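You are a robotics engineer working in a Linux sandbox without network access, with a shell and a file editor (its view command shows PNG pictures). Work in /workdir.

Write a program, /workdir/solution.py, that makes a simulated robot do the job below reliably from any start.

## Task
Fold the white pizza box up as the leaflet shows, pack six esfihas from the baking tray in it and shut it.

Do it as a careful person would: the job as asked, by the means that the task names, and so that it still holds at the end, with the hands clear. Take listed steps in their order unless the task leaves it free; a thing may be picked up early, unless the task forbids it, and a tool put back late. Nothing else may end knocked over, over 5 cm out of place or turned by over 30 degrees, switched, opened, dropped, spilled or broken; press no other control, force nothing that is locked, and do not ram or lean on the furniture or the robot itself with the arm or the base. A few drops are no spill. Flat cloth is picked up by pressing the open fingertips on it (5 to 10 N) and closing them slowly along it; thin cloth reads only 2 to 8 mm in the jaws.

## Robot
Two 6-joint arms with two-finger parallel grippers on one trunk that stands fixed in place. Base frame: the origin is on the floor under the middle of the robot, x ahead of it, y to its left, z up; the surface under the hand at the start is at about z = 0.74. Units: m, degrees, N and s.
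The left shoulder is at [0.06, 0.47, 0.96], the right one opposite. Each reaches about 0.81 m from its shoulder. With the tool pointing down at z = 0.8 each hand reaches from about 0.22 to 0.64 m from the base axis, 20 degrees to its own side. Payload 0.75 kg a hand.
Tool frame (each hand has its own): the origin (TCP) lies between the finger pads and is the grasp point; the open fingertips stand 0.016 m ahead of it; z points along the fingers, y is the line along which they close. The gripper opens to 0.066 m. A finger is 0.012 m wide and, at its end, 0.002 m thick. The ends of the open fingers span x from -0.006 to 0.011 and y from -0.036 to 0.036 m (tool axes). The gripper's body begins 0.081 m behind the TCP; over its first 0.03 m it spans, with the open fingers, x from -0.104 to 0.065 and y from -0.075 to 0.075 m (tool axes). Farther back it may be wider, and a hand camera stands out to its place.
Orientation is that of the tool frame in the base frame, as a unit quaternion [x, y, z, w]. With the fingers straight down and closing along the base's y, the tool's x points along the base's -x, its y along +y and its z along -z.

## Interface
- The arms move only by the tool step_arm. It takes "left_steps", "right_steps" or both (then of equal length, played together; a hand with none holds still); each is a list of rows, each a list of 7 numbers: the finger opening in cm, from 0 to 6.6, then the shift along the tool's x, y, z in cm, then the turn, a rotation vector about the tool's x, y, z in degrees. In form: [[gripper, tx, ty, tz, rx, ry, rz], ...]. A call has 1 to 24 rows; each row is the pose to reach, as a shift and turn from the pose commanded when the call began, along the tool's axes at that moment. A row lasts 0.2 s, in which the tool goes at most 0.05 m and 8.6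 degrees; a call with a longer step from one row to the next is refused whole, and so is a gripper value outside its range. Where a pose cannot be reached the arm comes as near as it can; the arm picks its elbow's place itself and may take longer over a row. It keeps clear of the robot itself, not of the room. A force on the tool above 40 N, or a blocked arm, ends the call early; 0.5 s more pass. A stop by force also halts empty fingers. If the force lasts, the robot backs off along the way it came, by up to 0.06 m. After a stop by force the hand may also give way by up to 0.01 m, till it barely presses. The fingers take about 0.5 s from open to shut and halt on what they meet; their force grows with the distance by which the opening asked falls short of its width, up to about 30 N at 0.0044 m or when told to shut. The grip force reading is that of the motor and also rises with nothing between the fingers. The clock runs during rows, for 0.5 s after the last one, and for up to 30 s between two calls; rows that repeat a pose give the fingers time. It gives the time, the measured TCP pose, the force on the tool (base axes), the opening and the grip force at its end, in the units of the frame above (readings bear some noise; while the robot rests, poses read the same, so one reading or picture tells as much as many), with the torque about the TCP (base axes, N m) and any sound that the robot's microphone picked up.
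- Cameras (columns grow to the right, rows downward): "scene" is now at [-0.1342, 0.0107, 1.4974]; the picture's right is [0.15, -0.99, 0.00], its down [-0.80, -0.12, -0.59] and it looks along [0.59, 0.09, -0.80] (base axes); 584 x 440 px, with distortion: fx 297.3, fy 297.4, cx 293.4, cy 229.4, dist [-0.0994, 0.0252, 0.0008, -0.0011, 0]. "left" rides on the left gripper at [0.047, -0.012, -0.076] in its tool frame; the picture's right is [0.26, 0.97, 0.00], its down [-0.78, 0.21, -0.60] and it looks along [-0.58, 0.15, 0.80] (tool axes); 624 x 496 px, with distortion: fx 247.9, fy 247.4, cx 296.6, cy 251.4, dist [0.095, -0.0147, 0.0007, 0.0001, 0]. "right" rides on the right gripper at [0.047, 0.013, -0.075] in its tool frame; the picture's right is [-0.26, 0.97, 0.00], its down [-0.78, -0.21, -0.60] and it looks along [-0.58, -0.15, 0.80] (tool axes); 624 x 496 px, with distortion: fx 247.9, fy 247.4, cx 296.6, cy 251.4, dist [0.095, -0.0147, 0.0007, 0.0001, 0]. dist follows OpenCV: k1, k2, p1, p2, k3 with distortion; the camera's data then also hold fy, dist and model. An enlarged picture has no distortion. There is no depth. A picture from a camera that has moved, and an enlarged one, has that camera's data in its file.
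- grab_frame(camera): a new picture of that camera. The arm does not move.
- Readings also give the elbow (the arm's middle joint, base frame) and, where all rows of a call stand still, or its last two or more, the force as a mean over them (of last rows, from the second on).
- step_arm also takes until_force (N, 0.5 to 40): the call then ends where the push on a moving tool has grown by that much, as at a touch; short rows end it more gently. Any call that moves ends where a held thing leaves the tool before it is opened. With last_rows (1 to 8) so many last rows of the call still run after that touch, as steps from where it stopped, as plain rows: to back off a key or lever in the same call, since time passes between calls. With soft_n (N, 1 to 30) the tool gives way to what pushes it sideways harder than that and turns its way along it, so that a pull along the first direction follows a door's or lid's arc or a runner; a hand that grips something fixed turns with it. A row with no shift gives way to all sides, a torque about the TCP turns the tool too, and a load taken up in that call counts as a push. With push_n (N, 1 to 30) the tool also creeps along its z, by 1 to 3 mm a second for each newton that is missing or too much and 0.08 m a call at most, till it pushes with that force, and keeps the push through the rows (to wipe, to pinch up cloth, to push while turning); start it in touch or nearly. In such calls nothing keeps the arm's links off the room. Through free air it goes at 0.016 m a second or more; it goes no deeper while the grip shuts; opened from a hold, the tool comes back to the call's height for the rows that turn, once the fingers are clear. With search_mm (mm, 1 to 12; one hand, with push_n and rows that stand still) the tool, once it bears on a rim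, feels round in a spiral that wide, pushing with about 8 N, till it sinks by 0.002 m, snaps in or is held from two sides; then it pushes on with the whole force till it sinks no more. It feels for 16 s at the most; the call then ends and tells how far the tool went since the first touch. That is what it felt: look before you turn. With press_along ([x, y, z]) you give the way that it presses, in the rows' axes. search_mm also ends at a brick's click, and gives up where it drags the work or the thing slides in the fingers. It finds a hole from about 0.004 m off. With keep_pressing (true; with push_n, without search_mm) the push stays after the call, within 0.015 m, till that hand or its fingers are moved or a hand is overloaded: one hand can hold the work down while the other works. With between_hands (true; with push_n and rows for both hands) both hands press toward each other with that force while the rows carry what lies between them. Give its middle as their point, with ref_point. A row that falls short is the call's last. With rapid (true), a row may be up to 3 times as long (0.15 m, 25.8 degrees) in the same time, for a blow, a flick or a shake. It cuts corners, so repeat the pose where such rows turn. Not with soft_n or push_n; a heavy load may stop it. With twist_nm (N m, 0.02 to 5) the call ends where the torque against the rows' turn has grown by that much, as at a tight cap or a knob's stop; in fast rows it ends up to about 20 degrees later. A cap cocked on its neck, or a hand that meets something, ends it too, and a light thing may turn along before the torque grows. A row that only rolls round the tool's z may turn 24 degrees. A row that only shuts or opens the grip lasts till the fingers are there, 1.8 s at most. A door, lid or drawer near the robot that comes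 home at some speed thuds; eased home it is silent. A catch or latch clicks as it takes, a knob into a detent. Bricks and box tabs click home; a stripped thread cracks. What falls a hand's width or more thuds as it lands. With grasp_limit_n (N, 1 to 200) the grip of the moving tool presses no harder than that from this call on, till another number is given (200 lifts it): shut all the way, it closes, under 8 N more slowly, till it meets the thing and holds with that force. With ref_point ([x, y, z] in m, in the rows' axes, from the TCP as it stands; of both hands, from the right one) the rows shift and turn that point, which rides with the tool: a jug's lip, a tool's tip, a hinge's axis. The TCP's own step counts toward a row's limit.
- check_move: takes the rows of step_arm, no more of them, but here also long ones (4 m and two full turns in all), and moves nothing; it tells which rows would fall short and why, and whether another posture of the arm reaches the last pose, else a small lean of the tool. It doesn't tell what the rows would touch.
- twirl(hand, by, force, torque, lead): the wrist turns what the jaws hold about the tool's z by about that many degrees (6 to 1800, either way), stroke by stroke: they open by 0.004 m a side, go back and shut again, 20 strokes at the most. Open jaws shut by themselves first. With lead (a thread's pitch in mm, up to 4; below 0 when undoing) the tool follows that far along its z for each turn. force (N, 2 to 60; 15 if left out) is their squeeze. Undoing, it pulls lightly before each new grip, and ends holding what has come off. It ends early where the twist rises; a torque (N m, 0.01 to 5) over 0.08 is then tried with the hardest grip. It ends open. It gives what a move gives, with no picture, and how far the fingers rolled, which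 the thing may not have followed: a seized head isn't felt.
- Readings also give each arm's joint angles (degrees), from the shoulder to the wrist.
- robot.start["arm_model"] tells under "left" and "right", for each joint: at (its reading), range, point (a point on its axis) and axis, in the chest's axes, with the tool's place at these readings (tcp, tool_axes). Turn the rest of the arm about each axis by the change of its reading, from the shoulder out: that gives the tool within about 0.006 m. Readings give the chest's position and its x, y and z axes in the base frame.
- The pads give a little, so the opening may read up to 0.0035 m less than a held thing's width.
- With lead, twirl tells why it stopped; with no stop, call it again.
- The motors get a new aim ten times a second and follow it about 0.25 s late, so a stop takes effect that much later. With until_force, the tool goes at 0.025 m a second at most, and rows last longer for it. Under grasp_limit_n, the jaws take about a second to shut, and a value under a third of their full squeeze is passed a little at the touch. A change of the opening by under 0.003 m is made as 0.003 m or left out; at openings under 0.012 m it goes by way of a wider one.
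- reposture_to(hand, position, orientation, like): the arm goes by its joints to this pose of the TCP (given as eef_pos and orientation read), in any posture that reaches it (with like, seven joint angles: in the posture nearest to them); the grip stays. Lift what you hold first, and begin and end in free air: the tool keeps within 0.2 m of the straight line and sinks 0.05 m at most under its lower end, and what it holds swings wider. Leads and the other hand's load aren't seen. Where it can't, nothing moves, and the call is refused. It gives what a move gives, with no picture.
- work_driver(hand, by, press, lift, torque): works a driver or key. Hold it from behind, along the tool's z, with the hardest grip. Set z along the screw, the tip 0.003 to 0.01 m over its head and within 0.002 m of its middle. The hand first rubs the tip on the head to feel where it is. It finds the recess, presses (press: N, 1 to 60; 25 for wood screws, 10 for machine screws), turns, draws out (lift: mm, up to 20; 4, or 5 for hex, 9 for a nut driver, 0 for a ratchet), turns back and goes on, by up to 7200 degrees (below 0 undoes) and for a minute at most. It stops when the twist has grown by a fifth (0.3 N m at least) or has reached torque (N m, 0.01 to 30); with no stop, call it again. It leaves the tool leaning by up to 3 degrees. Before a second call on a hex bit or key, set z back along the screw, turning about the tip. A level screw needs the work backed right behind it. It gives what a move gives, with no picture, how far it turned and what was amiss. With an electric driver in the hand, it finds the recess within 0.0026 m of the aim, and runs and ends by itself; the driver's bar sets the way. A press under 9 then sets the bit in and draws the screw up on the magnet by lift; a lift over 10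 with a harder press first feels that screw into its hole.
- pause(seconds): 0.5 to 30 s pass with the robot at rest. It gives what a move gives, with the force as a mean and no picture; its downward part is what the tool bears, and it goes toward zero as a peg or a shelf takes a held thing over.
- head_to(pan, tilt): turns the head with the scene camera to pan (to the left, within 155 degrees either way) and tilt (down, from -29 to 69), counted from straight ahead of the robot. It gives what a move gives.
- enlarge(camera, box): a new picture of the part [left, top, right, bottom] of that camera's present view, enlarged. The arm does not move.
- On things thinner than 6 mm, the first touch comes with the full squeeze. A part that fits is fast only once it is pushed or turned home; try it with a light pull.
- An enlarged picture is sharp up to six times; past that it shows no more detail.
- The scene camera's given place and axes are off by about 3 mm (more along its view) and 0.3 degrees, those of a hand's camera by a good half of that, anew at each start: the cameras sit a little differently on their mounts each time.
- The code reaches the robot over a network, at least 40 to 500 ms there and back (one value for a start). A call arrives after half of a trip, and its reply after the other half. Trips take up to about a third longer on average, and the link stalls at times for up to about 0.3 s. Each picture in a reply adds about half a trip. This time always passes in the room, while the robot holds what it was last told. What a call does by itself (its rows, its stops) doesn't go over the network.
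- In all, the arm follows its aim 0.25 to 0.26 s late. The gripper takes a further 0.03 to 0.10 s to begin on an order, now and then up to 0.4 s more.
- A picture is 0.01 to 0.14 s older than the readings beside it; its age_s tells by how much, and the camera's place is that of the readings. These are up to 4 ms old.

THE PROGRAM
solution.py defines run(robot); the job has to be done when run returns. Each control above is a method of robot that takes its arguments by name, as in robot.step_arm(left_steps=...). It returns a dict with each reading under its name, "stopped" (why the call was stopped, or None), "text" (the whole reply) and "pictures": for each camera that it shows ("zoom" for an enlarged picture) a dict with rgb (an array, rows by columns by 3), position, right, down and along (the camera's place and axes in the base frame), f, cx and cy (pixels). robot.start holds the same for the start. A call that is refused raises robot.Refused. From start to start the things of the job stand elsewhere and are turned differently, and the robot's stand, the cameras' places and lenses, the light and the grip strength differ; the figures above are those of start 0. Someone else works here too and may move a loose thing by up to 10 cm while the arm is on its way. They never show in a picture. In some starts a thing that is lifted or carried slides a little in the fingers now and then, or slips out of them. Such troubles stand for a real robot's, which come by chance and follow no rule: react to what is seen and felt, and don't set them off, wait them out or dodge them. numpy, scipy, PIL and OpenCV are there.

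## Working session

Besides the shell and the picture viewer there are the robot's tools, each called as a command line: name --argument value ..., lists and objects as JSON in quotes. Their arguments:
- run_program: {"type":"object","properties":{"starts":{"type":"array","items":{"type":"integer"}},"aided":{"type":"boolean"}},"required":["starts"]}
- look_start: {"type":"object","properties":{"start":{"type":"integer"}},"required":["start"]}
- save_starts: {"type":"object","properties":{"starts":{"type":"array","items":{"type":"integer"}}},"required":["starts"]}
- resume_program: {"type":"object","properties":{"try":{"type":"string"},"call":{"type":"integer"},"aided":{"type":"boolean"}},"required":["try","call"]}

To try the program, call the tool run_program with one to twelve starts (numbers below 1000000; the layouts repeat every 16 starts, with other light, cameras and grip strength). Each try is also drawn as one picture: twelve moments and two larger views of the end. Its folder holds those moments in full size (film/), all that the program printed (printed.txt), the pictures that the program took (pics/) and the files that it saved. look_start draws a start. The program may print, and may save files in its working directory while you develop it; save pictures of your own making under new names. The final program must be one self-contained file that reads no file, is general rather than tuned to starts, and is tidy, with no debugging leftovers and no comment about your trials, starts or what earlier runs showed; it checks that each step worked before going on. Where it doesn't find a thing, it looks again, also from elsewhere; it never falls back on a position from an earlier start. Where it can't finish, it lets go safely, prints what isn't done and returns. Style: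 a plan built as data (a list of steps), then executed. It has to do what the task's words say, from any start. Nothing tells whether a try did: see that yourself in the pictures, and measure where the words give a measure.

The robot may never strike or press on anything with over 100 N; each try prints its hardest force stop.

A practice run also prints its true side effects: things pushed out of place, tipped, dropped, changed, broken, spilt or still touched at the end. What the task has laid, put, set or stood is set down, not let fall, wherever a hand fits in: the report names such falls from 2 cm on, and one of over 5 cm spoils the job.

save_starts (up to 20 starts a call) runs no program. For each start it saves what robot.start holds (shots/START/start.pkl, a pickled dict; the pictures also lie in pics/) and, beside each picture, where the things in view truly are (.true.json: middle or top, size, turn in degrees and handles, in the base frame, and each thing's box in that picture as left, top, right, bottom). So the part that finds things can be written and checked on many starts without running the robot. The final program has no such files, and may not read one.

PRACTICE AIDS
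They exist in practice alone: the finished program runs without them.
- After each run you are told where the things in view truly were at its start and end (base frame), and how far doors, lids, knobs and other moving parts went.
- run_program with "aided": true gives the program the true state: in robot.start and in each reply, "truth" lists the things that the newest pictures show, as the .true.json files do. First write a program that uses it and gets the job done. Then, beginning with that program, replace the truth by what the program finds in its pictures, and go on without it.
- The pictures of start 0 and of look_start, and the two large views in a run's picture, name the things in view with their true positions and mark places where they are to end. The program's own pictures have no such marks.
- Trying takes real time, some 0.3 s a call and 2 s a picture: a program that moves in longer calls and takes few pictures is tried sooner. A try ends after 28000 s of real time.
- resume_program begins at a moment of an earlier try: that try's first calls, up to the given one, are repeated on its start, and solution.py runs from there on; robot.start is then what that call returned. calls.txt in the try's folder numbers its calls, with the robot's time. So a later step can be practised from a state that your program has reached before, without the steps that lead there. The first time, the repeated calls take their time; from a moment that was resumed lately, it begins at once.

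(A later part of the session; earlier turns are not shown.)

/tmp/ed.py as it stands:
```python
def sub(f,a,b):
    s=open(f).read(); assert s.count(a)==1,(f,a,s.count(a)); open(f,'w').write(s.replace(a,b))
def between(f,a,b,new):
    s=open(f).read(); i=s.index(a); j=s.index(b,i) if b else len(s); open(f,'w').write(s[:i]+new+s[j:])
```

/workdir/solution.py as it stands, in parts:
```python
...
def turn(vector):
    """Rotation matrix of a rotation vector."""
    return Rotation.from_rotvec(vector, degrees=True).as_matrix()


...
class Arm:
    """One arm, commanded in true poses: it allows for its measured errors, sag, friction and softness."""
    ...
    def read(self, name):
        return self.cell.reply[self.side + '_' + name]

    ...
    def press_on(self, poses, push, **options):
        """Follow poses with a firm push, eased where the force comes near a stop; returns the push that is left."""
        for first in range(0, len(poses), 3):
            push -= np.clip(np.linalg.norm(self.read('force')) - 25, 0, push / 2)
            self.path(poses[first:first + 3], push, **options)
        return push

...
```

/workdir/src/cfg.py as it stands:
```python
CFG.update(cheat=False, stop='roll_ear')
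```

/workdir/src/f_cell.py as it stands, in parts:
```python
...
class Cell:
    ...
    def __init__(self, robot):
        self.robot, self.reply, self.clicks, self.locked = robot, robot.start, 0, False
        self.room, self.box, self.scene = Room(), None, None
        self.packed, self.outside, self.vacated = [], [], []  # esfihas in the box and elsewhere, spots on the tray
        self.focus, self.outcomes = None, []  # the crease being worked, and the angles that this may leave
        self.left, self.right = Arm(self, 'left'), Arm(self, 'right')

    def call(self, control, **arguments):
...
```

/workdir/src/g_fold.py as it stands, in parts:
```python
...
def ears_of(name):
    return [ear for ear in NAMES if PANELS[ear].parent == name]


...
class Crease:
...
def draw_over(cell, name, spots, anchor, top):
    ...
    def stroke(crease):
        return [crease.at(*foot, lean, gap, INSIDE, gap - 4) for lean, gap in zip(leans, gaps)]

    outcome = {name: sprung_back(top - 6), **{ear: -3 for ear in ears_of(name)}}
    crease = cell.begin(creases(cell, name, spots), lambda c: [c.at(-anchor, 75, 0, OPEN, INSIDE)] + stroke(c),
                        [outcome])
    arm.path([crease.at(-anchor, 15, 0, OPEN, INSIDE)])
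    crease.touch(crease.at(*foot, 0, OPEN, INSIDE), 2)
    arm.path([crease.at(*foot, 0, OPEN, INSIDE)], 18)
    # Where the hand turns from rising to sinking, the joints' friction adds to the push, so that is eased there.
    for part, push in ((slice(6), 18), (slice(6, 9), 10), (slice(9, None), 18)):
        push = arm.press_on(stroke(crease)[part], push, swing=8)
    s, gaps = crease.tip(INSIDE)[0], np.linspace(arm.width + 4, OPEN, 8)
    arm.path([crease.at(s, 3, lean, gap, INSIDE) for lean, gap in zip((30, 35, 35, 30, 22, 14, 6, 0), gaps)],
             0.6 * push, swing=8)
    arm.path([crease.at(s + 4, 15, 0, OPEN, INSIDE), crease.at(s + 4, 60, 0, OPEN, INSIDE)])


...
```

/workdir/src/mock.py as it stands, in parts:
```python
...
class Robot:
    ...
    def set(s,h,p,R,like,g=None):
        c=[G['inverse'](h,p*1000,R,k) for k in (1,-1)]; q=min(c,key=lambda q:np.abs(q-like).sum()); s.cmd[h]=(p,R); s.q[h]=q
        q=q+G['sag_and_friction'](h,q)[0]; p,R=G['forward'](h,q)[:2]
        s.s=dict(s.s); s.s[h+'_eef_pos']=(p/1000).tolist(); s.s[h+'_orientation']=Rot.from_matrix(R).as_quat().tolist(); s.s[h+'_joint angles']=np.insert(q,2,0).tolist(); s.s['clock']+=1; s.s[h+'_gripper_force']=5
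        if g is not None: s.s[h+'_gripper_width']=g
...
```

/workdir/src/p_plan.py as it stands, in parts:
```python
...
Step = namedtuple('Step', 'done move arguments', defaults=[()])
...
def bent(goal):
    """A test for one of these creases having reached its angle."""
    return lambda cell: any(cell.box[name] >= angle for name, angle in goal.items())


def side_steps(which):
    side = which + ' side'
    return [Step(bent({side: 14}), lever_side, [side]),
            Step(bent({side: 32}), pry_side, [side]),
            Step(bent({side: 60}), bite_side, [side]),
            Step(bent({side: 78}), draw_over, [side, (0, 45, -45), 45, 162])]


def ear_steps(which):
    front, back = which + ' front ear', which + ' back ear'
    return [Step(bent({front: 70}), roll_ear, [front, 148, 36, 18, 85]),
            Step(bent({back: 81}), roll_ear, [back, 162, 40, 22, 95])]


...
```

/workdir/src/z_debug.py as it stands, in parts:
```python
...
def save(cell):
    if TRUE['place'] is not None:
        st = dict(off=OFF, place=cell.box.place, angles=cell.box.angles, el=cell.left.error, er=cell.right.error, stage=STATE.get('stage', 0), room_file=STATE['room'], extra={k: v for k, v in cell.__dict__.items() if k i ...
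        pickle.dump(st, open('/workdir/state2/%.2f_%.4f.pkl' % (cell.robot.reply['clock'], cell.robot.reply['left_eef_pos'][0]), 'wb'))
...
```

View /tmp/m.png

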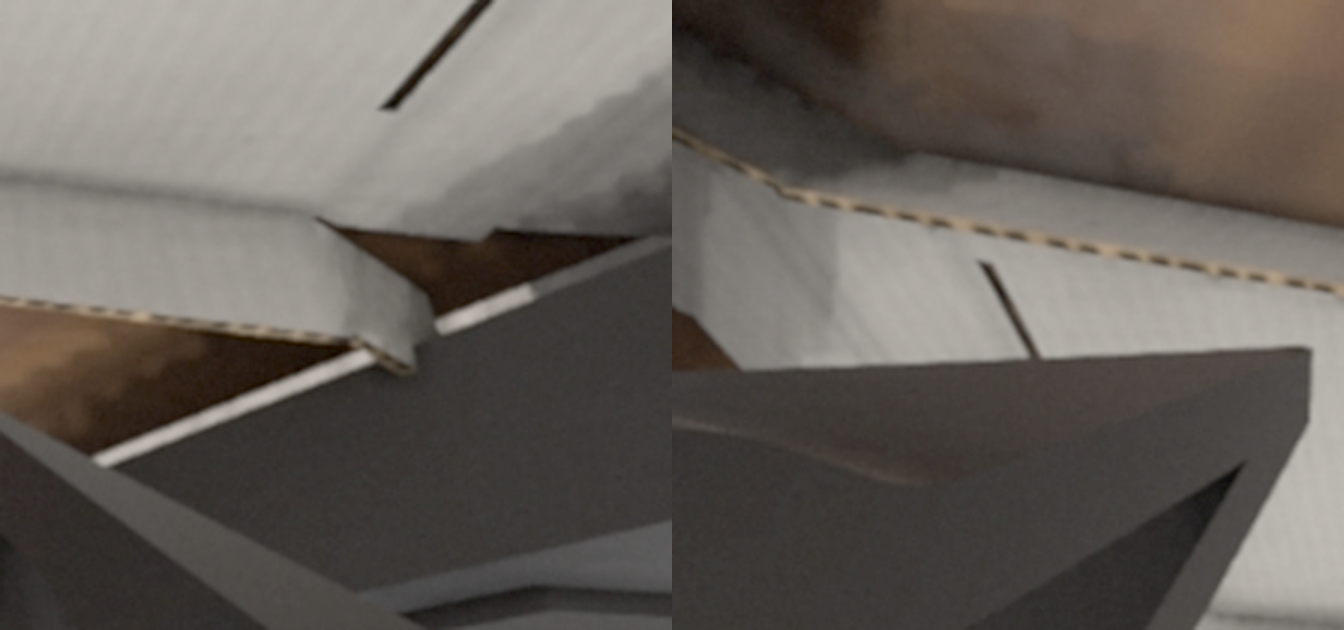

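```bash
cd /workdir; cat /tmp/strip.py; python3 /tmp/strip.py 135 | cut -c1-220; for d in runs/135_*; do echo -n "$(grep -c 'STEP draw_over far side' $d/log.txt)$(grep -c 'STEP draw_over near side' $d/log.txt) "; done; echo; grep -h "LOOK" runs/135_*/log.txt | grep -o "[nf][fb]e=-[0-9]*" | cut -d= -f2 | sort -n | uniq -c | head
```

```text
import glob,re,sys
for d in sorted(sum([glob.glob('/workdir/runs/%s_start*'%r) for r in sys.argv[1:]],[])):
    try: L=open(d+'/log.txt').read().split('\n')
    except: continue
    cur={'fw':0,'wt':0,'iw':0}; out=[]; on=False; mx=None; name=None; grip=0; hov=''
    for l in L:
        m=re.search(r' g [\d.]+ (\d+)N',l)
        if m: grip=max(grip,int(m.group(1)))
        if l.startswith('STEP'):
            if name in('crease_top','fold_strip','press_strip'): out.append('%s[%s max %d,%d -> %d,%d,%d]'%(name[:4],hov,mx[0],mx[1],cur['fw'],cur['wt'],cur['iw']))
            elif name=='raise_wall': out.append('wall -> %d,%d,%d'%(cur['fw'],cur['wt'],cur['iw']))
            name=l.split()[1]; mx=[0,0]
        if l.startswith(' hover'):
            hov=' '.join(l.split()[4:6])+' '+','.join(l.split()[12:15])
        if l.startswith('   '):
            for k in cur:
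                m=re.search(r' %s=(-?\d+)'%k,l)
                if m: cur[k]=int(m.group(1))
            if mx: mx=[max(mx[0],cur['fw']),max(mx[1],cur['wt'])]
    print(d.split('/')[-1],'grip',grip,' '.join(out[:6]))
135_start224 grip 34 wall -> 48,3,3 crea[-1 +1 359,424,0 max 94,61 -> 46,29,3] fold[-1 +1 360,427,0 max 91,98 -> 91,80,99] pres[+1 +1 356,441,0 max 91,91 -> 89,91,88]
135_start226 grip 33 wall -> 45,3,3 crea[-1 +1 334,426,1 max 94,61 -> 45,30,3] fold[-1 +1 331,431,2 max 91,98 -> 91,80,99] pres[+1 +1 330,447,1 max 91,91 -> 89,91,88]
135_start227 grip 34 wall -> 48,3,2 crea[-1 +1 373,399,2 max 94,62 -> 45,31,2] fold[-1 +1 371,402,2 max 91,97 -> 91,80,99] pres[+1 +1 370,419,2 max 91,91 -> 89,91,88]
135_start228 grip 34 wall -> 47,3,2 crea[-1 +1 383,546,4 max 98,58 -> 47,27,2] fold[-1 +1 381,548,5 max 90,96 -> 90,80,99] pres[+1 +1 377,562,5 max 90,91 -> 90,91,88]
135_start230 grip 31 wall -> 47,5,3 crea[-1 +1 351,423,2 max 95,58 -> 46,28,3] fold[-1 +1 348,426,2 max 90,98 -> 90,81,98] pres[+1 +1 345,444,2 max 90,91 -> 90,91,88]
135_start232 grip 24 wall -> 47,5,4 crea[-1 +1 345,422,2 max 94,59 -> 46,28,4] fold[-1 +1 343,425,2 max 91,98 -> 91,80,99] pres[+1 +1 341,439,2 max 91,91 -> 89,91,88]
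135_start233 grip 29 wall -> 47,3,3 crea[-1 +1 346,422,1 max 94,61 -> 47,30,3] fold[-1 +1 345,425,0 max 91,98 -> 89,80,99] pres[+1 +1 342,437,-0 max 89,89 -> 89,89,90]
135_start235 grip 33 wall -> 48,3,3 crea[-1 +1 383,396,7 max 94,62 -> 46,30,3] fold[-1 +1 381,399,7 max 91,97 -> 91,80,99] pres[+1 +1 380,413,7 max 91,92 -> 89,92,87]
135_start236 grip 34 wall -> 48,3,3 crea[-1 +1 367,402,-3 max 94,60 -> 45,30,3] fold[-1 +1 365,404,-3 max 91,98 -> 91,80,99] pres[+1 +1 363,419,-2 max 91,91 -> 89,91,88]
135_start237 grip 34 wall -> 48,3,3 crea[-1 +1 345,423,1 max 95,60 -> 46,30,3] fold[-1 +1 342,427,2 max 91,98 -> 91,80,99] pres[+1 +1 339,445,2 max 91,91 -> 89,91,88]
135_start238 grip 34 wall -> 47,5,4 crea[-1 +1 425,385,-5 max 94,61 -> 45,29,4] fold[-1 +1 421,388,-5 max 91,98 -> 91,80,99] pres[+1 +1 417,404,-4 max 91,90 -> 89,90,89]
135_start239 grip 34 wall -> 48,1,2 crea[-1 +1 357,439,1 max 95,62 -> 47,30,2] fold[-1 +1 357,441,1 max 91,97 -> 91,80,99] pres[+1 +1 357,458,1 max 91,92 -> 89,92,88]
26 42 21 21 21 31 12 11 11 31 12 11 
      1 -10
      1 -9
      1 -8
      1 -7
      2 -6
      2 -5
      4 -4
     10 -3
     19 -2
     36 -1
```

```bash
cd /workdir; sed -n '/STEP fold_strip/,/STEP rock back/p' runs/135_start224/log.txt | cut -c1-150
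```

```text
STEP fold_strip call 608 real 1159
 hover fw 0 -106 -1 +1 612 pic 155 t 987 place 360 427 0 d -1.2 0.2 0.2  BAD iw -5/3
   613 pinch_and_roll l @ -1 -142 58 e -0 -1 1 F 0 -0 4 g 26.5 0N  box 361 426 0  
   614 fingers l @ -1 -143 57 e 0 -0 0 F 0 0 3 g 1.8 33N wt=27 box 361 427 0  
   615 pinch_and_roll l @ 0 -109 63 e -2 -0 -0 F -0 -0 6 g 1.8 34N ns=77 iw=8 nfe=83 wt=50 fw=67 ffe=83 box 360 434 -1  
   616 pinch_and_roll l @ 1 -90 54 e -1 -1 1 F -5 -1 18 g 2.0 33N ns=80 iw=11 nfe=96 wt=70 fw=80 fs=80 ffe=96 box 360 434 -1  
   617 roll_strip l @ 1 -75 37 e -1 2 -0 F 2 3 8 g 33.0 1N ns=90 iw=12 nfe=91 wt=94 fs=90 ffe=91 box 360 434 -1  
   618 roll_strip l @ 1 -75 51 e -0 1 -0 F -6 3 17 g 31.0 0N nfe=89 ffe=89 box 360 434 -1  
   619 roll_strip l @ 1 -82 42 e -1 7 -4 F -3 8 11 g 0.3 0N iw=16 wt=96 fw=86 box 360 434 -1  
   620 roll_strip l @ 1 -81 42 e -2 3 -4 F 0 1 9 g 1.3 0N iw=14 wt=94 box 358 429 -1  
   621 roll_strip l @ 1 -98 52 e -2 3 -4 F -2 3 -2 g 50.5 0N iw=10 wt=96 box 358 425 -1  
   622 roll_strip l @ 1 -98 32 e -3 2 -5 F -5 6 6 g 50.8 1N  box 357 423 -1  
   623 clamp_strip l @ 1 -96 35 e -2 1 3 F -2 1 2 g 31.5 0N iw=20 wt=94 box 358 427 -1  ['stopped in row 5 (left hand): the held thing left the tool; 
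   624 clamp_strip l @ 1 -96 32 e -2 -1 -0 F 3 -4 4 g 27.5 2N iw=33 wt=98 fw=88 box 358 426 -1  
   625 clamp_strip l @ 3 -98 13 e -1 -3 1 F 0 -2 17 g 28.5 10N iw=61 box 358 425 -1  
   626 clamp_strip l @ 3 -105 15 e 2 1 2 F -8 4 10 g 11.2 33N iw=110 wt=70 fw=91 box 359 429 0  
   627 fingers l @ 3 -106 15 e 2 1 2 F -5 5 10 g 11.2 34N  box 359 429 0  
   628 clamp_strip l @ 3 -106 6 e 2 0 -1 F -0 1 15 g 13.0 13N iw=100 wt=80 box 359 429 0  ['heard: click, click']
   629 clamp_strip l @ 4 -105 6 e -1 0 -1 F 7 -1 1 g 12.5 6N  box 357 428 -1  
   630 clamp_strip l @ 3 -105 6 e -2 0 -1 F 4 -0 0 g 12.5 6N  box 357 428 -1  
   631 clamp_strip l @ 3 -105 7 e -2 0 -1 F 1 -0 -1 g 12.7 4N  box 357 428 -1  
   632 fingers l @ 3 -109 8 e -0 -0 1 F 0 -2 1 g 29.5 0N iw=99 box 357 431 0  
   633 clamp_strip l @ 1 -116 15 e -1 -1 1 F -4 3 2 g 66.0 0N  box 358 440 0  
   634 clamp_strip l @ 1 -114 97 e -1 1 -2 F -1 -0 -4 g 66.0 0N  box 358 440 0  
 LOOK 640 pic 158 t 1034 place 357 442 0 d -1.5 1.6 -0.1 fw=87 wt=75 iw=104 ns=89 nfe=89 fs=90 ffe=89 BAD iw 104/99 wt 75/80
STEP press_strip call 640 real 1238
 hover fw 0 -106 +1 +1 644 pic 160 t 1043 place 356 441 0 d -1.8 1.0 -0.1  BAD iw 104/99 wt 75/80
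   645 press_strip l @ -3 -100 57 e -1 0 0 F 1 -0 3 g 40.0 0N  box 358 440 0  
   646 press_strip l @ -4 -99 48 e -2 1 1 F -2 2 15 g 39.5 0N  box 358 440 0  
   647 press_strip l @ -4 -99 48 e -2 1 2 F -9 5 17 g 39.3 0N iw=94 wt=85 fw=89 box 358 440 0  
   648 press_strip l @ -4 -98 47 e -2 2 2 F -7 4 24 g 38.7 0N iw=88 wt=91 box 358 440 0  
   649 press_strip l @ -3 -100 98 e -1 -0 -1 F -2 0 -4 g 40.0 0N  box 358 440 0  
   650 fingers l @ -3 -101 99 e -1 -1 -0 F 0 -1 -4 g 66.0 0N  box 358 440 0  
 LOOK 654 pic 162 t 1053 place 357 441 0 d -1.5 1.0 -0.1  
STEP rock back wall call 654 real 1257
```

```bash
cd /workdir/src; for d in ../runs/135_* ../runs/128_*; do sed -n '1,/STEP roll_ear/p' $d/log.txt | grep LOOK | grep -o " [nf][fb]e=[0-9]*" | cut -d= -f2 | sort -n | tail -1; done | tr '\n' ' '; echo; cat > /tmp/e1.py <<'E'
exec(open('/tmp/ed.py').read())
sub('p_plan.py', '''def side_steps(which):
    side = which + ' side'
    return [Step(bent({side: 14}), lever_side, [side]),
            Step(bent({side: 32}), pry_side, [side]),
            Step(bent({side: 60}), bite_side, [side]),
            Step(bent({side: 78}), draw_over, [side, (0, 45, -45), 45, 162])]


def ear_steps(which):
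    front, back = which + ' front ear', which + ' back ear'
    return [Step(bent({front: 70}), roll_ear, [front, 148, 36, 18, 85]),
            Step(bent({back: 81}), roll_ear, [back, 162, 40, 22, 95])]
''', '''def side_steps(which, upright=78):
    """A side is always drawn over, since it may stand only by an ear that props it; a folded ear ends its turn."""
    side = which + ' side'

    def raised(angle):
        return bent({side: angle, **{ear: 65 for ear in ears_of(side)}})

    return [Step(raised(14), lever_side, [side]),
            Step(raised(32), pry_side, [side]),
            Step(raised(60), bite_side, [side]),
            Step(lambda cell: side in cell.drawn and raised(upright)(cell), draw_over, [side, (0, 45, -45), 45, 162])]


def ear_steps(which):
    """Fold a side's ears; a side that has sunk back is first raised again."""
    front, back = which + ' front ear', which + ' back ear'
    return side_steps(which, 68) + [Step(bent({front: 70}), roll_ear, [front, 148, 36, 18, 85]),
                                    Step(bent({back: 81}), roll_ear, [back, 162, 40, 22, 95])]
''')
sub('f_cell.py', '''        self.left, self.right = Arm(self, 'left'), Arm(self, 'right')
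''', '''        self.drawn = set()  # the flaps that have been drawn over
        self.left, self.right = Arm(self, 'left'), Arm(self, 'right')
''')
sub('g_fold.py', '''        push = arm.press_on(stroke(crease)[part], push, swing=8)
''', '''        push = arm.press_on(stroke(crease)[part], push, swing=8)
    cell.drawn.add(name)
''')
sub('z_debug.py', "'clicks', 'locked')", "'clicks', 'locked', 'drawn')")
E
python3 /tmp/e1.py; echo "CFG.update(cheat=False, stop='back wall')" > cfg.py; ./mk.sh z_debug.py
```

```text
17 15 17 17 29 17 17 21 17 16 19 18 17 24 16 19 18 17 17 17 17 17 19 16 
```

run_program --starts '[304,307,311,400,401,402]' --aided true

```text
start 304: the program ran to its end; ended at 1048 s after 547 calls; force stops 0; side effects: none; picture: runs/139_start304/film.png
truly, at the start (base frame, m): white pizza box middle [0.394, 0.101, 0.741], turned 17.0 degrees; esfiha middle [0.389, -0.18, 0.753], turned -81.0 degrees; white pizza box inside top [0.394, 0.102, 0.743], turned 17.0 degrees; esfiha middle [0.47, -0.168, 0.753], turned 19.0 degrees; esfiha middle [0.401, -0.261, 0.753], turned -31.0 degrees; esfiha middle [0.563, -0.236, 0.753], turned 169.0 degrees; esfiha middle [0.551, -0.155, 0.753], turned 119.0 degrees; esfiha middle [0.482, -0.249, 0.753], turned 69.0 degrees; white pizza box left side middle [0.276, 0.065, 0.741], turned to 0.0 degrees (shut 90.0, open 0.0); white pizza box front wall middle [0.431, -0.022, 0.741], turned to -0.0 degrees (shut 90.0, open 0.0); white pizza box left front ear middle [0.314, -0.06, 0.741], turned to 0.0 degrees (shut 90.0, open 0.0); white pizza box wall top middle [0.438, -0.046, 0.741], turned to 0.0 degrees (shut 90.0, open 0.0); white pizza box inner wall middle [0.445, -0.069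, 0.741], turned to 0.0 degrees (shut 90.0, open 0.0); white pizza box back wall middle [0.357, 0.224, 0.741], turned to -0.0 degrees (shut 90.0, open 0.0); white pizza box right side middle [0.512, 0.136, 0.741], turned to 0.0 degrees (shut 90.0, open 0.0); white pizza box left back ear middle [0.24, 0.188, 0.741], turned to 0.0 degrees (shut 90.0, open 0.0)
truly, at the end (base frame, m): white pizza box middle [0.357, 0.432, 0.742], turned 0.0 degrees; esfiha middle [0.389, -0.18, 0.753], turned -81.0 degrees; white pizza box inside top [0.357, 0.434, 0.743], turned 0.0 degrees; esfiha middle [0.47, -0.168, 0.753], turned 19.0 degrees; esfiha middle [0.401, -0.261, 0.753], turned -31.0 degrees; esfiha middle [0.563, -0.236, 0.753], turned 169.0 degrees; esfiha middle [0.551, -0.155, 0.753], turned 119.0 degrees; esfiha middle [0.482, -0.249, 0.753], turned 69.0 degrees; white pizza box wall top middle [0.358, 0.329, 0.785], turned to 89.0 degrees (shut 90.0, open 0.0); white pizza box inner wall middle [0.358, 0.333, 0.764], turned to 90.1 degrees (shut 90.0, open 0.0); white pizza box front wall middle [0.358, 0.326, 0.763], turned to 89.3 degrees (shut 90.0, open 0.0); white pizza box left front ear middle [0.283, 0.328, 0.763], turned to 89.5 degrees (shut 90.0, open 0.0); white pizza box right side middle [0.459, 0.433, 0.763], turned to 89.0 degrees (shut 90.0, open 0.0); white pizza box left side middle [0.256, 0.432, 0.763], turned to 89.0 degrees (shut 90.0, open 0.0); white pizza box right back ear middle [0.435, 0.54, 0.763], turned to 81.3 degrees (shut 90.0, open 0.0); white pizza box left back ear middle [0.279, 0.538, 0.763], turned to 82.3 degrees (shut 90.0, open 0.0)
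truly, parts that move: white pizza box left side turns from 90 (shut) to 0 (open) degrees: 0 at the start, -0.1 to 144.3 on the way, 89 at the end; white pizza box front wall turns from 90 (shut) to 0 (open) degrees: -0 at the start, -0 to 94 on the way, 89.3 at the end; white pizza box left front ear turns from 90 (shut) to 0 (open) degrees: 0 at the start, -16.3 to 143 on the way, 89.5 at the end; white pizza box wall top turns from 90 (shut) to 0 (open) degrees: 0 at the start, 0 to 97.3 on the way, 89 at the end; white pizza box inner wall turns from 90 (shut) to 0 (open) degrees: 0 at the start, 0 to 105.1 on the way, 90.1 at the end; white pizza box back wall turns from 90 (shut) to 0 (open) degrees: -0 at the start, -0.4 to 5.5 on the way, -0 at the end; white pizza box right side turns from 90 (shut) to 0 (open) degrees: 0 at the start, -0.1 to 143.1 on the way, 89 at the end; white pizza box left back ear turns from 90 (shut) to 0 (open) degrees: 0 at the start, -17.5 to 156.1 on the way, 82.3 at the end
stopped calls 545 real 1006 ns=89 fw=89 nfe=90 wt=89 iw=90 fs=89 nbe=82 fbe=81 ffe=90

start 307: the program ran to its end; ended at 1086 s after 706 calls; force stops 0; side effects: none; picture: runs/139_start307/film.png
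truly, at the start (base frame, m): white pizza box middle [0.367, 0.194, 0.741], turned 2.0 degrees; esfiha middle [0.345, -0.242, 0.753], turned -33.0 degrees; white pizza box inside top [0.367, 0.195, 0.743], turned 2.0 degrees; esfiha middle [0.335, -0.16, 0.753], turned -83.0 degrees; esfiha middle [0.426, -0.232, 0.753], turned 67.0 degrees; esfiha middle [0.498, -0.141, 0.753], turned 117.0 degrees; esfiha middle [0.508, -0.222, 0.753], turned 167.0 degrees; esfiha middle [0.416, -0.151, 0.753], turned 17.0 degrees; white pizza box wall top middle [0.372, 0.041, 0.741], turned to 0.0 degrees (shut 90.0, open 0.0); white pizza box front wall middle [0.371, 0.065, 0.741], turned to -0.0 degrees (shut 90.0, open 0.0); white pizza box inner wall middle [0.373, 0.016, 0.741], turned to 0.0 degrees (shut 90.0, open 0.0); baking tray middle [0.421, -0.191, 0.744], turned -83.0 degrees; white pizza box left front ear middle [0.248, 0.059, 0.741], turned to 0.0 degrees (shut 90.0, open 0.0); white pizza box right front ear middle [0.494, 0.067, 0.741], turned to 0.0 degrees (shut 90.0, open 0.0); white pizza box left side middle [0.244, 0.189, 0.741], turned to 0.0 degrees (shut 90.0, open 0.0); white pizza box right side middle [0.49, 0.198, 0.741], turned to 0.0 degrees (shut 90.0, open 0.0)
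truly, at the end (base frame, m): white pizza box middle [0.37, 0.423, 0.742], turned -15.0 degrees; esfiha middle [0.345, -0.242, 0.753], turned -33.0 degrees; white pizza box inside top [0.37, 0.425, 0.743], turned -15.0 degrees; esfiha middle [0.335, -0.16, 0.753], turned -83.0 degrees; esfiha middle [0.426, -0.232, 0.753], turned 67.0 degrees; esfiha middle [0.416, -0.151, 0.753], turned 17.0 degrees; white pizza box wall top middle [0.343, 0.323, 0.784], turned to 91.3 degrees (shut 90.0, open 0.0); white pizza box front wall middle [0.342, 0.32, 0.763], turned to 89.3 degrees (shut 90.0, open 0.0); white pizza box inner wall middle [0.344, 0.327, 0.763], turned to 87.8 degrees (shut 90.0, open 0.0); white pizza box left front ear middle [0.271, 0.343, 0.763], turned to 89.5 degrees (shut 90.0, open 0.0); white pizza box left side middle [0.271, 0.449, 0.763], turned to 89.2 degrees (shut 90.0, open 0.0); white pizza box right side middle [0.468, 0.397, 0.763], turned to 89.2 degrees (shut 90.0, open 0.0); white pizza box left back ear middle [0.322, 0.546, 0.763], turned to 82.5 degrees (shut 90.0, open 0.0); white pizza box right back ear middle [0.472, 0.505, 0.763], turned to 84.6 degrees (shut 90.0, open 0.0); white pizza box back wall middle [0.403, 0.547, 0.742], turned to -0.0 degrees (shut 90.0, open 0.0); leaflet middle [0.639, 0.189, 0.873], turned -81.0 degrees
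truly, parts that move: white pizza box wall top turns from 90 (shut) to 0 (open) degrees: 0 at the start, 0 to 98 on the way, 91.3 at the end; white pizza box front wall turns from 90 (shut) to 0 (open) degrees: -0 at the start, -6.3 to 94.2 on the way, 89.3 at the end; white pizza box inner wall turns from 90 (shut) to 0 (open) degrees: 0 at the start, 0 to 109.9 on the way, 87.8 at the end; white pizza box left front ear turns from 90 (shut) to 0 (open) degrees: 0 at the start, -25.1 to 146.1 on the way, 89.5 at the end; white pizza box right front ear turns from 90 (shut) to 0 (open) degrees: 0 at the start, -10.1 to 145.4 on the way, 89.5 at the end; white pizza box left side turns from 90 (shut) to 0 (open) degrees: 0 at the start, -0.1 to 147.4 on the way, 89.2 at the end; white pizza box right side turns from 90 (shut) to 0 (open) degrees: 0 at the start, -0.1 to 141.5 on the way, 89.2 at the end; white pizza box lid flap turns from 90 (shut) to 0 (open) degrees: 0 at the start, 0 to 0.1 on the way, 0.1 at the end
stopped calls 704 real 1115 wt=91 fw=89 iw=88 nfe=90 ffe=90 ns=89 fs=89 fbe=85 nbe=82

start 311: the program ran to its end; ended at 939 s after 575 calls; force stops 0; side effects: none; picture: runs/139_start311/film.png
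truly, at the start (base frame, m): white pizza box middle [0.38, 0.38, 0.741], turned -2.0 degrees; esfiha middle [0.404, -0.109, 0.753], turned 115.0 degrees; white pizza box inside top [0.38, 0.382, 0.743], turned -2.0 degrees; esfiha middle [0.452, -0.042, 0.753], turned -145.0 degrees; esfiha middle [0.29, -0.128, 0.753], turned -35.0 degrees; esfiha middle [0.385, 0.005, 0.753], turned 165.0 degrees; esfiha middle [0.337, -0.062, 0.753], turned 65.0 degrees; esfiha middle [0.357, -0.176, 0.753], turned 15.0 degrees; white pizza box wall top middle [0.373, 0.227, 0.741], turned to 0.0 degrees (shut 90.0, open 0.0); white pizza box inner wall middle [0.372, 0.202, 0.741], turned to 0.0 degrees (shut 90.0, open 0.0); white pizza box front wall middle [0.374, 0.252, 0.741], turned to -0.0 degrees (shut 90.0, open 0.0); white pizza box right front ear middle [0.497, 0.245, 0.741], turned to 0.0 degrees (shut 90.0, open 0.0); white pizza box left front ear middle [0.251, 0.255, 0.741], turned to 0.0 degrees (shut 90.0, open 0.0); white pizza box right side middle [0.503, 0.375, 0.741], turned to 0.0 degrees (shut 90.0, open 0.0); baking tray middle [0.371, -0.085, 0.744], turned -35.0 degrees; white pizza box left side middle [0.257, 0.385, 0.741], turned to 0.0 degrees (shut 90.0, open 0.0)
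truly, at the end (base frame, m): white pizza box middle [0.375, 0.464, 0.742], turned 1.0 degrees; esfiha middle [0.404, -0.109, 0.753], turned 115.0 degrees; white pizza box inside top [0.375, 0.466, 0.743], turned 1.0 degrees; esfiha middle [0.452, -0.042, 0.753], turned -145.0 degrees; esfiha middle [0.29, -0.128, 0.753], turned -35.0 degrees; esfiha middle [0.385, 0.005, 0.753], turned 165.0 degrees; esfiha middle [0.337, -0.062, 0.753], turned 65.0 degrees; esfiha middle [0.357, -0.176, 0.753], turned 15.0 degrees; white pizza box wall top middle [0.376, 0.36, 0.784], turned to 90.7 degrees (shut 90.0, open 0.0); white pizza box front wall middle [0.376, 0.357, 0.763], turned to 89.3 degrees (shut 90.0, open 0.0); white pizza box inner wall middle [0.376, 0.364, 0.763], turned to 88.3 degrees (shut 90.0, open 0.0); white pizza box left side middle [0.274, 0.463, 0.763], turned to 90.5 degrees (shut 90.0, open 0.0); white pizza box right side middle [0.476, 0.465, 0.763], turned to 90.5 degrees (shut 90.0, open 0.0); white pizza box right back ear middle [0.451, 0.57, 0.763], turned to 84.1 degrees (shut 90.0, open 0.0); white pizza box left back ear middle [0.297, 0.57, 0.763], turned to 80.8 degrees (shut 90.0, open 0.0); white pizza box back wall middle [0.374, 0.592, 0.742], turned to -0.1 degrees (shut 90.0, open 0.0)
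truly, parts that move: white pizza box wall top turns from 90 (shut) to 0 (open) degrees: 0 at the start, -0.2 to 98.5 on the way, 90.7 at the end; white pizza box inner wall turns from 90 (shut) to 0 (open) degrees: 0 at the start, 0 to 109.8 on the way, 88.3 at the end; white pizza box front wall turns from 90 (shut) to 0 (open) degrees: -0 at the start, -0.4 to 95.7 on the way, 89.3 at the end; white pizza box right front ear turns from 90 (shut) to 0 (open) degrees: 0 at the start, -20.4 to 143.4 on the way, 89.6 at the end; white pizza box left front ear turns from 90 (shut) to 0 (open) degrees: 0 at the start, -34.4 to 145.9 on the way, 89.6 at the end; white pizza box right side turns from 90 (shut) to 0 (open) degrees: 0 at the start, -0.1 to 145 on the way, 90.5 at the end; white pizza box left side turns from 90 (shut) to 0 (open) degrees: 0 at the start, -0.1 to 150.2 on the way, 90.5 at the end; white pizza box back wall turns from 90 (shut) to 0 (open) degrees: -0 at the start, -0.2 to 0.1 on the way, -0.1 at the end
stopped calls 573 real 964 wt=91 iw=88 fw=89 ffe=90 nfe=90 fs=90 ns=90 nbe=81 fbe=84

start 400: the program ran to its end; ended at 943 s after 576 calls; force stops 0; side effects: none; picture: runs/139_start400/film.png
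truly, at the start (base frame, m): white pizza box middle [0.394, 0.101, 0.741], turned 17.0 degrees; esfiha middle [0.389, -0.18, 0.753], turned -81.0 degrees; white pizza box inside top [0.394, 0.102, 0.743], turned 17.0 degrees; esfiha middle [0.47, -0.167, 0.753], turned 19.0 degrees; esfiha middle [0.401, -0.261, 0.753], turned -31.0 degrees; esfiha middle [0.563, -0.236, 0.753], turned 169.0 degrees; esfiha middle [0.551, -0.155, 0.753], turned 119.0 degrees; esfiha middle [0.482, -0.248, 0.753], turned 69.0 degrees; white pizza box left side middle [0.276, 0.065, 0.741], turned to 0.0 degrees (shut 90.0, open 0.0); white pizza box front wall middle [0.431, -0.022, 0.741], turned to -0.0 degrees (shut 90.0, open 0.0); white pizza box left front ear middle [0.314, -0.059, 0.741], turned to 0.0 degrees (shut 90.0, open 0.0); white pizza box wall top middle [0.438, -0.046, 0.741], turned to 0.0 degrees (shut 90.0, open 0.0); white pizza box inner wall middle [0.445, -0.069, 0.741], turned to 0.0 degrees (shut 90.0, open 0.0); white pizza box right side middle [0.512, 0.136, 0.741], turned to 0.0 degrees (shut 90.0, open 0.0); white pizza box right front ear middle [0.549, 0.011, 0.741], turned to 0.0 degrees (shut 90.0, open 0.0); white pizza box back wall middle [0.357, 0.224, 0.741], turned to -0.0 degrees (shut 90.0, open 0.0)
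truly, at the end (base frame, m): white pizza box middle [0.358, 0.454, 0.742], turned 1.0 degrees; esfiha middle [0.389, -0.18, 0.753], turned -81.0 degrees; white pizza box inside top [0.358, 0.455, 0.743], turned 1.0 degrees; esfiha middle [0.47, -0.167, 0.753], turned 19.0 degrees; esfiha middle [0.401, -0.261, 0.753], turned -31.0 degrees; esfiha middle [0.563, -0.236, 0.753], turned 169.0 degrees; esfiha middle [0.551, -0.155, 0.753], turned 119.0 degrees; esfiha middle [0.482, -0.248, 0.753], turned 69.0 degrees; white pizza box wall top middle [0.36, 0.35, 0.785], turned to 90.5 degrees (shut 90.0, open 0.0); white pizza box front wall middle [0.36, 0.347, 0.763], turned to 89.3 degrees (shut 90.0, open 0.0); white pizza box inner wall middle [0.36, 0.354, 0.763], turned to 88.6 degrees (shut 90.0, open 0.0); white pizza box left front ear middle [0.286, 0.349, 0.763], turned to 89.5 degrees (shut 90.0, open 0.0); white pizza box left side middle [0.256, 0.451, 0.763], turned to 89.1 degrees (shut 90.0, open 0.0); white pizza box right side middle [0.46, 0.456, 0.763], turned to 89.1 degrees (shut 90.0, open 0.0); white pizza box right back ear middle [0.433, 0.561, 0.763], turned to 84.7 degrees (shut 90.0, open 0.0); white pizza box left back ear middle [0.278, 0.559, 0.763], turned to 80.8 degrees (shut 90.0, open 0.0)
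truly, parts that move: white pizza box left side turns from 90 (shut) to 0 (open) degrees: 0 at the start, -0.1 to 143 on the way, 89.1 at the end; white pizza box front wall turns from 90 (shut) to 0 (open) degrees: -0 at the start, -0.2 to 93.1 on the way, 89.3 at the end; white pizza box left front ear turns from 90 (shut) to 0 (open) degrees: 0 at the start, -12.3 to 145.5 on the way, 89.5 at the end; white pizza box wall top turns from 90 (shut) to 0 (open) degrees: 0 at the start, -0.1 to 97.8 on the way, 90.5 at the end; white pizza box inner wall turns from 90 (shut) to 0 (open) degrees: 0 at the start, 0 to 106 on the way, 88.6 at the end; white pizza box right side turns from 90 (shut) to 0 (open) degrees: 0 at the start, -0.1 to 141.5 on the way, 89.1 at the end; white pizza box right front ear turns from 90 (shut) to 0 (open) degrees: 0 at the start, -10.3 to 140.3 on the way, 89.5 at the end; white pizza box back wall turns from 90 (shut) to 0 (open) degrees: -0 at the start, -0.2 to 5.4 on the way, 0 at the end
stopped calls 571 real 962 ns=89 fw=89 nfe=90 wt=90 iw=89 fs=89 ffe=90 fbe=85 nbe=81

start 401: the program ran to its end; ended at 976 s after 559 calls; force stops 0; side effects: none; picture: runs/139_start401/film.png
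truly, at the start (base frame, m): white pizza box middle [0.351, 0.308, 0.741], turned -6.0 degrees; esfiha middle [0.427, -0.12, 0.753], turned 131.0 degrees; white pizza box inside top [0.351, 0.31, 0.743], turned -6.0 degrees; esfiha middle [0.467, -0.049, 0.753], turned 81.0 degrees; esfiha middle [0.324, 0.031, 0.753], turned -119.0 degrees; esfiha middle [0.356, -0.08, 0.753], turned 31.0 degrees; esfiha middle [0.284, -0.04, 0.753], turned -69.0 degrees; esfiha middle [0.396, -0.009, 0.753], turned -19.0 degrees; baking tray middle [0.376, -0.044, 0.744], turned -119.0 degrees; white pizza box front wall middle [0.338, 0.181, 0.741], turned to -0.0 degrees (shut 90.0, open 0.0); white pizza box inner wall middle [0.333, 0.132, 0.741], turned to 0.0 degrees (shut 90.0, open 0.0); white pizza box wall top middle [0.336, 0.156, 0.741], turned to 0.0 degrees (shut 90.0, open 0.0); white pizza box right front ear middle [0.46, 0.166, 0.741], turned to 0.0 degrees (shut 90.0, open 0.0); white pizza box left front ear middle [0.216, 0.191, 0.741], turned to 0.0 degrees (shut 90.0, open 0.0); white pizza box right side middle [0.474, 0.296, 0.741], turned to 0.0 degrees (shut 90.0, open 0.0); white pizza box left side middle [0.228, 0.32, 0.741], turned to 0.0 degrees (shut 90.0, open 0.0)
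truly, at the end (base frame, m): white pizza box middle [0.396, 0.473, 0.742], turned 2.0 degrees; esfiha middle [0.427, -0.12, 0.753], turned 131.0 degrees; white pizza box inside top [0.396, 0.475, 0.743], turned 2.0 degrees; esfiha middle [0.467, -0.049, 0.753], turned 81.0 degrees; esfiha middle [0.324, 0.031, 0.753], turned -119.0 degrees; esfiha middle [0.356, -0.08, 0.753], turned 31.0 degrees; esfiha middle [0.284, -0.04, 0.753], turned -69.0 degrees; esfiha middle [0.396, -0.009, 0.753], turned -19.0 degrees; white pizza box wall top middle [0.4, 0.37, 0.784], turned to 90.8 degrees (shut 90.0, open 0.0); white pizza box front wall middle [0.4, 0.367, 0.763], turned to 89.3 degrees (shut 90.0, open 0.0); white pizza box inner wall middle [0.4, 0.374, 0.763], turned to 88.3 degrees (shut 90.0, open 0.0); white pizza box left front ear middle [0.325, 0.367, 0.763], turned to 89.5 degrees (shut 90.0, open 0.0); white pizza box left side middle [0.295, 0.47, 0.763], turned to 89.2 degrees (shut 90.0, open 0.0); white pizza box right side middle [0.498, 0.477, 0.763], turned to 89.3 degrees (shut 90.0, open 0.0); white pizza box right back ear middle [0.47, 0.582, 0.763], turned to 84.4 degrees (shut 90.0, open 0.0); white pizza box left back ear middle [0.315, 0.577, 0.763], turned to 82.2 degrees (shut 90.0, open 0.0)
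truly, parts that move: white pizza box front wall turns from 90 (shut) to 0 (open) degrees: -0 at the start, -3.3 to 104 on the way, 89.3 at the end; white pizza box inner wall turns from 90 (shut) to 0 (open) degrees: 0 at the start, 0 to 109.4 on the way, 88.3 at the end; white pizza box wall top turns from 90 (shut) to 0 (open) degrees: 0 at the start, -0.2 to 97.6 on the way, 90.8 at the end; white pizza box right front ear turns from 90 (shut) to 0 (open) degrees: 0 at the start, -18.6 to 148.8 on the way, 89.5 at the end; white pizza box left front ear turns from 90 (shut) to 0 (open) degrees: 0 at the start, -15.2 to 148.6 on the way, 89.5 at the end; white pizza box right side turns from 90 (shut) to 0 (open) degrees: 0 at the start, -0.1 to 144.3 on the way, 89.3 at the end; white pizza box left side turns from 90 (shut) to 0 (open) degrees: 0 at the start, -0.1 to 143.5 on the way, 89.2 at the end; white pizza box back wall turns from 90 (shut) to 0 (open) degrees: -0 at the start, -0.3 to 0.6 on the way, -0 at the end
stopped calls 557 real 972 fw=89 iw=88 wt=91 ffe=90 nfe=90 fs=89 ns=89 nbe=82 fbe=84

start 402: the program ran to its end; ended at 546 s after 348 calls; force stops 6, the hardest at 47 N; side effects: none; picture: runs/139_start402/film.png
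truly, at the start (base frame, m): white pizza box middle [0.306, 0.135, 0.741], turned -6.0 degrees; esfiha middle [0.418, -0.207, 0.753], turned -166.0 degrees; white pizza box inside top [0.306, 0.136, 0.743], turned -6.0 degrees; esfiha middle [0.33, -0.131, 0.753], turned -16.0 degrees; esfiha middle [0.5, -0.201, 0.753], turned 94.0 degrees; esfiha middle [0.336, -0.213, 0.753], turned -66.0 degrees; esfiha middle [0.494, -0.119, 0.753], turned 144.0 degrees; esfiha middle [0.412, -0.125, 0.753], turned -116.0 degrees; white pizza box front wall middle [0.291, 0.007, 0.741], turned to -0.0 degrees (shut 90.0, open 0.0); white pizza box right side middle [0.428, 0.121, 0.741], turned to 0.0 degrees (shut 90.0, open 0.0); white pizza box wall top middle [0.288, -0.017, 0.741], turned to 0.0 degrees (shut 90.0, open 0.0); white pizza box right front ear middle [0.413, -0.009, 0.741], turned to 0.0 degrees (shut 90.0, open 0.0); white pizza box inner wall middle [0.286, -0.042, 0.741], turned to 0.0 degrees (shut 90.0, open 0.0); baking tray middle [0.415, -0.166, 0.744], turned 94.0 degrees; white pizza box left side middle [0.183, 0.149, 0.741], turned to 0.0 degrees (shut 90.0, open 0.0); white pizza box back wall middle [0.32, 0.262, 0.741], turned to -0.0 degrees (shut 90.0, open 0.0)
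truly, at the end (base frame, m): white pizza box middle [0.406, 0.214, 0.742], turned -4.0 degrees; white pizza box inside top [0.406, 0.216, 0.743], turned -4.0 degrees; white pizza box lid flap middle [0.434, 0.583, 0.742], turned to 0.0 degrees (shut 90.0, open 0.0); white pizza box left lid wing middle [0.312, 0.476, 0.742], turned to 0.1 degrees (shut 90.0, open 0.0); white pizza box lid middle [0.425, 0.465, 0.742], turned to -0.0 degrees (shut 90.0, open 0.0); white pizza box left back ear middle [0.293, 0.349, 0.748], turned to 15.9 degrees (shut 90.0, open 0.0); white pizza box right lid wing middle [0.539, 0.459, 0.742], turned to 0.1 degrees (shut 90.0, open 0.0); white pizza box back wall middle [0.416, 0.342, 0.742], turned to 0.0 degrees (shut 90.0, open 0.0)
truly, parts that move: white pizza box front wall turns from 90 (shut) to 0 (open) degrees: -0 at the start, -0 to 1 on the way, 0.1 at the end; white pizza box right side turns from 90 (shut) to 0 (open) degrees: 0 at the start, -0.1 to 138.5 on the way, 79.3 at the end; white pizza box wall top turns from 90 (shut) to 0 (open) degrees: 0 at the start, 0 to 0 on the way, 0 at the end; white pizza box right front ear turns from 90 (shut) to 0 (open) degrees: 0 at the start, -5.6 to 0 on the way, -0.6 at the end; white pizza box inner wall turns from 90 (shut) to 0 (open) degrees: 0 at the start, 0 to 0 on the way, 0 at the end; white pizza box left side turns from 90 (shut) to 0 (open) degrees: 0 at the start, -0.1 to 0 on the way, -0 at the end; white pizza box back wall turns from 90 (shut) to 0 (open) degrees: -0 at the start, -0 to 5.6 on the way, 0 at the end; white pizza box right back ear turns from 90 (shut) to 0 (open) degrees: 0 at the start, -7 to 41.7 on the way, -2 at the end
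done calls 346 real 513 fs=79 nbe=16 nfe=9
```

```bash
cd /workdir; sed -n '/STEP fold_strip/,/STEP press_strip/p' runs/139_start304/log.txt | cut -c1-150; sed -n '/STEP fold_strip/,/STEP press_strip/p' runs/139_start400/log.txt | tail -14 | cut -c1-150; grep MEASURED runs/139_start{304,402}/log.txt
```

```text
STEP fold_strip call 500 real 906
 hover fw 0 -106 -1 +1 504 pic 129 t 964 place 359 427 1 d 2.5 1.3 0.6  
   505 pinch_and_roll l @ 5 -143 57 e 1 -0 0 F 0 -1 1 g 26.4 0N  box 357 425 1  
   506 fingers l @ 4 -144 56 e 0 -0 -0 F -1 -1 2 g 2.1 20N  box 357 426 1  
   507 pinch_and_roll l @ 4 -108 63 e -0 -1 -1 F 2 -1 5 g 2.1 20N ns=78 fw=70 nfe=84 wt=46 iw=10 fs=78 ffe=84 box 358 431 -0  
   508 pinch_and_roll l @ 5 -85 54 e 1 2 -0 F -3 -1 15 g 2.2 20N ns=80 fw=87 nfe=100 wt=61 iw=12 fs=80 ffe=100 box 358 431 -0  
   509 roll_strip l @ 4 -71 36 e 1 3 -1 F 2 1 5 g 32.9 2N ns=89 fw=86 nfe=94 wt=88 iw=14 fs=89 ffe=94 box 358 431 -0  
   510 roll_strip l @ 4 -73 50 e 1 -1 -1 F -3 3 10 g 31.0 0N fw=82 nfe=89 wt=94 ffe=89 box 358 431 -0  
   511 roll_strip l @ 5 -82 43 e 0 3 -3 F -4 5 7 g 1.6 0N fw=88 wt=95 iw=12 box 357 430 -0  
   512 roll_strip l @ 4 -82 45 e -1 2 -2 F 2 0 8 g 2.4 0N fw=84 wt=92 box 356 429 -0  
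   513 roll_strip l @ 4 -100 53 e -2 4 -3 F -2 3 -1 g 50.4 0N fw=86 wt=94 iw=11 box 356 427 -0  
   514 roll_strip l @ 7 -101 33 e -2 2 -4 F -6 5 4 g 50.9 1N  box 355 426 -1  
   515 clamp_strip l @ 5 -94 32 e -3 -1 -1 F 4 -4 3 g 29.8 6N fw=88 wt=95 iw=32 ffe=90 box 356 424 -1  
   516 clamp_strip l @ 7 -98 14 e -2 -4 2 F 0 -4 12 g 28.0 5N wt=97 iw=59 box 355 423 -1  
   517 clamp_strip l @ 6 -97 14 e 1 2 0 F -5 3 6 g 25.1 18N fw=91 nfe=90 wt=89 iw=70 box 357 422 -0  
   518 fingers l @ 6 -99 15 e 1 1 1 F -5 3 8 g 23.4 18N wt=84 iw=78 box 357 422 -0  
   519 clamp_strip l @ 6 -100 18 e 1 -1 2 F 4 -2 2 g 24.2 20N nfe=92 wt=81 iw=82 ffe=92 box 357 422 -0 1 
   520 clamp_strip l @ 6 -101 23 e 1 -0 3 F 4 -2 3 g 22.3 20N wt=75 iw=92 box 357 423 -0 2 
   521 clamp_strip l @ 7 -105 25 e 0 -0 1 F 4 -3 -1 g 15.1 20N nfe=90 iw=105 ffe=90 box 356 428 -0 2 
   522 fingers l @ 8 -105 25 e 1 0 2 F 5 -2 -2 g 30.1 0N wt=78 iw=101 box 356 428 -0  
   523 clamp_strip l @ 5 -103 15 e -1 0 -0 F -5 3 3 g 65.7 0N  box 356 428 -0  
   524 clamp_strip l @ 5 -103 99 e -1 0 -1 F 1 1 -4 g 65.7 0N  box 356 428 -0  
 LOOK 530 pic 132 t 1018 place 358 430 0 d 1.8 1.6 0.7 fw=89 wt=75 iw=104 ns=89 nfe=89 fs=91 ffe=89 
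STEP press_strip call 530 real 987
   539 clamp_strip l @ 5 -99 12 e -3 -2 1 F -0 -2 12 g 28.7 5N iw=60 box 359 431 -1  
   540 clamp_strip l @ 4 -99 14 e -0 3 1 F -6 5 10 g 24.8 18N fw=91 nfe=90 wt=85 iw=75 ffe=90 box 361 429 0  
   541 fingers l @ 4 -99 14 e -0 3 1 F -4 3 6 g 24.8 17N  box 361 429 0  
   542 clamp_strip l @ 5 -101 16 e 0 1 1 F 4 -2 0 g 23.8 18N nfe=92 wt=78 iw=87 ffe=92 box 361 429 0  
   543 clamp_strip l @ 5 -107 20 e 0 -0 1 F 5 -2 -1 g 14.5 20N nfe=90 wt=74 iw=106 ffe=90 box 361 434 0 1 
   544 clamp_strip l @ 5 -106 6 e -1 2 -1 F -5 3 14 g 12.5 10N wt=81 iw=99 box 359 435 0  ['heard: click, click']
   545 clamp_strip l @ 5 -106 6 e -1 2 -1 F -0 1 -0 g 12.5 8N  box 359 435 0  
   546 clamp_strip l @ 5 -106 6 e -1 -0 -1 F 2 0 1 g 12.5 6N  box 359 433 0  
   547 clamp_strip l @ 5 -106 6 e -1 0 -1 F -2 0 -1 g 12.5 4N  box 359 434 0  
   548 fingers l @ 6 -112 8 e 1 -2 1 F -1 0 2 g 29.4 0N iw=98 box 360 437 0  
   549 clamp_strip l @ 6 -119 13 e -1 1 -0 F -5 3 2 g 66.0 0N  box 359 450 0  
   550 clamp_strip l @ 6 -120 98 e -1 0 -1 F -0 2 -4 g 66.0 0N  box 359 450 0  
 LOOK 556 pic 139 t 918 place 363 452 1 d 3.2 1.1 0.5 fw=88 wt=75 iw=104 ns=89 nfe=89 fs=91 ffe=89 BAD iw 104/98 wt 75/81
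STEP press_strip call 556 real 944
runs/139_start304/log.txt:MEASURED left [ 0.2 -0.5  0.3 -0.1  4.1 -2.2 13.9 -3.6 -3.8 -2.   2.2  3.5  0.1  0.5 -0. ] box [393.   97.2  16.6] [394. 101.  17.]
runs/139_start402/log.txt:MEASURED left [-0.4  0.6 -0.1  1.7 -1.3  0.2 -7.4  8.2  5.3 -1.6  1.   2.1  0.1  0.2 -0. ] box [299.8 142.6  -6.8] [306. 135.  -6.]
```

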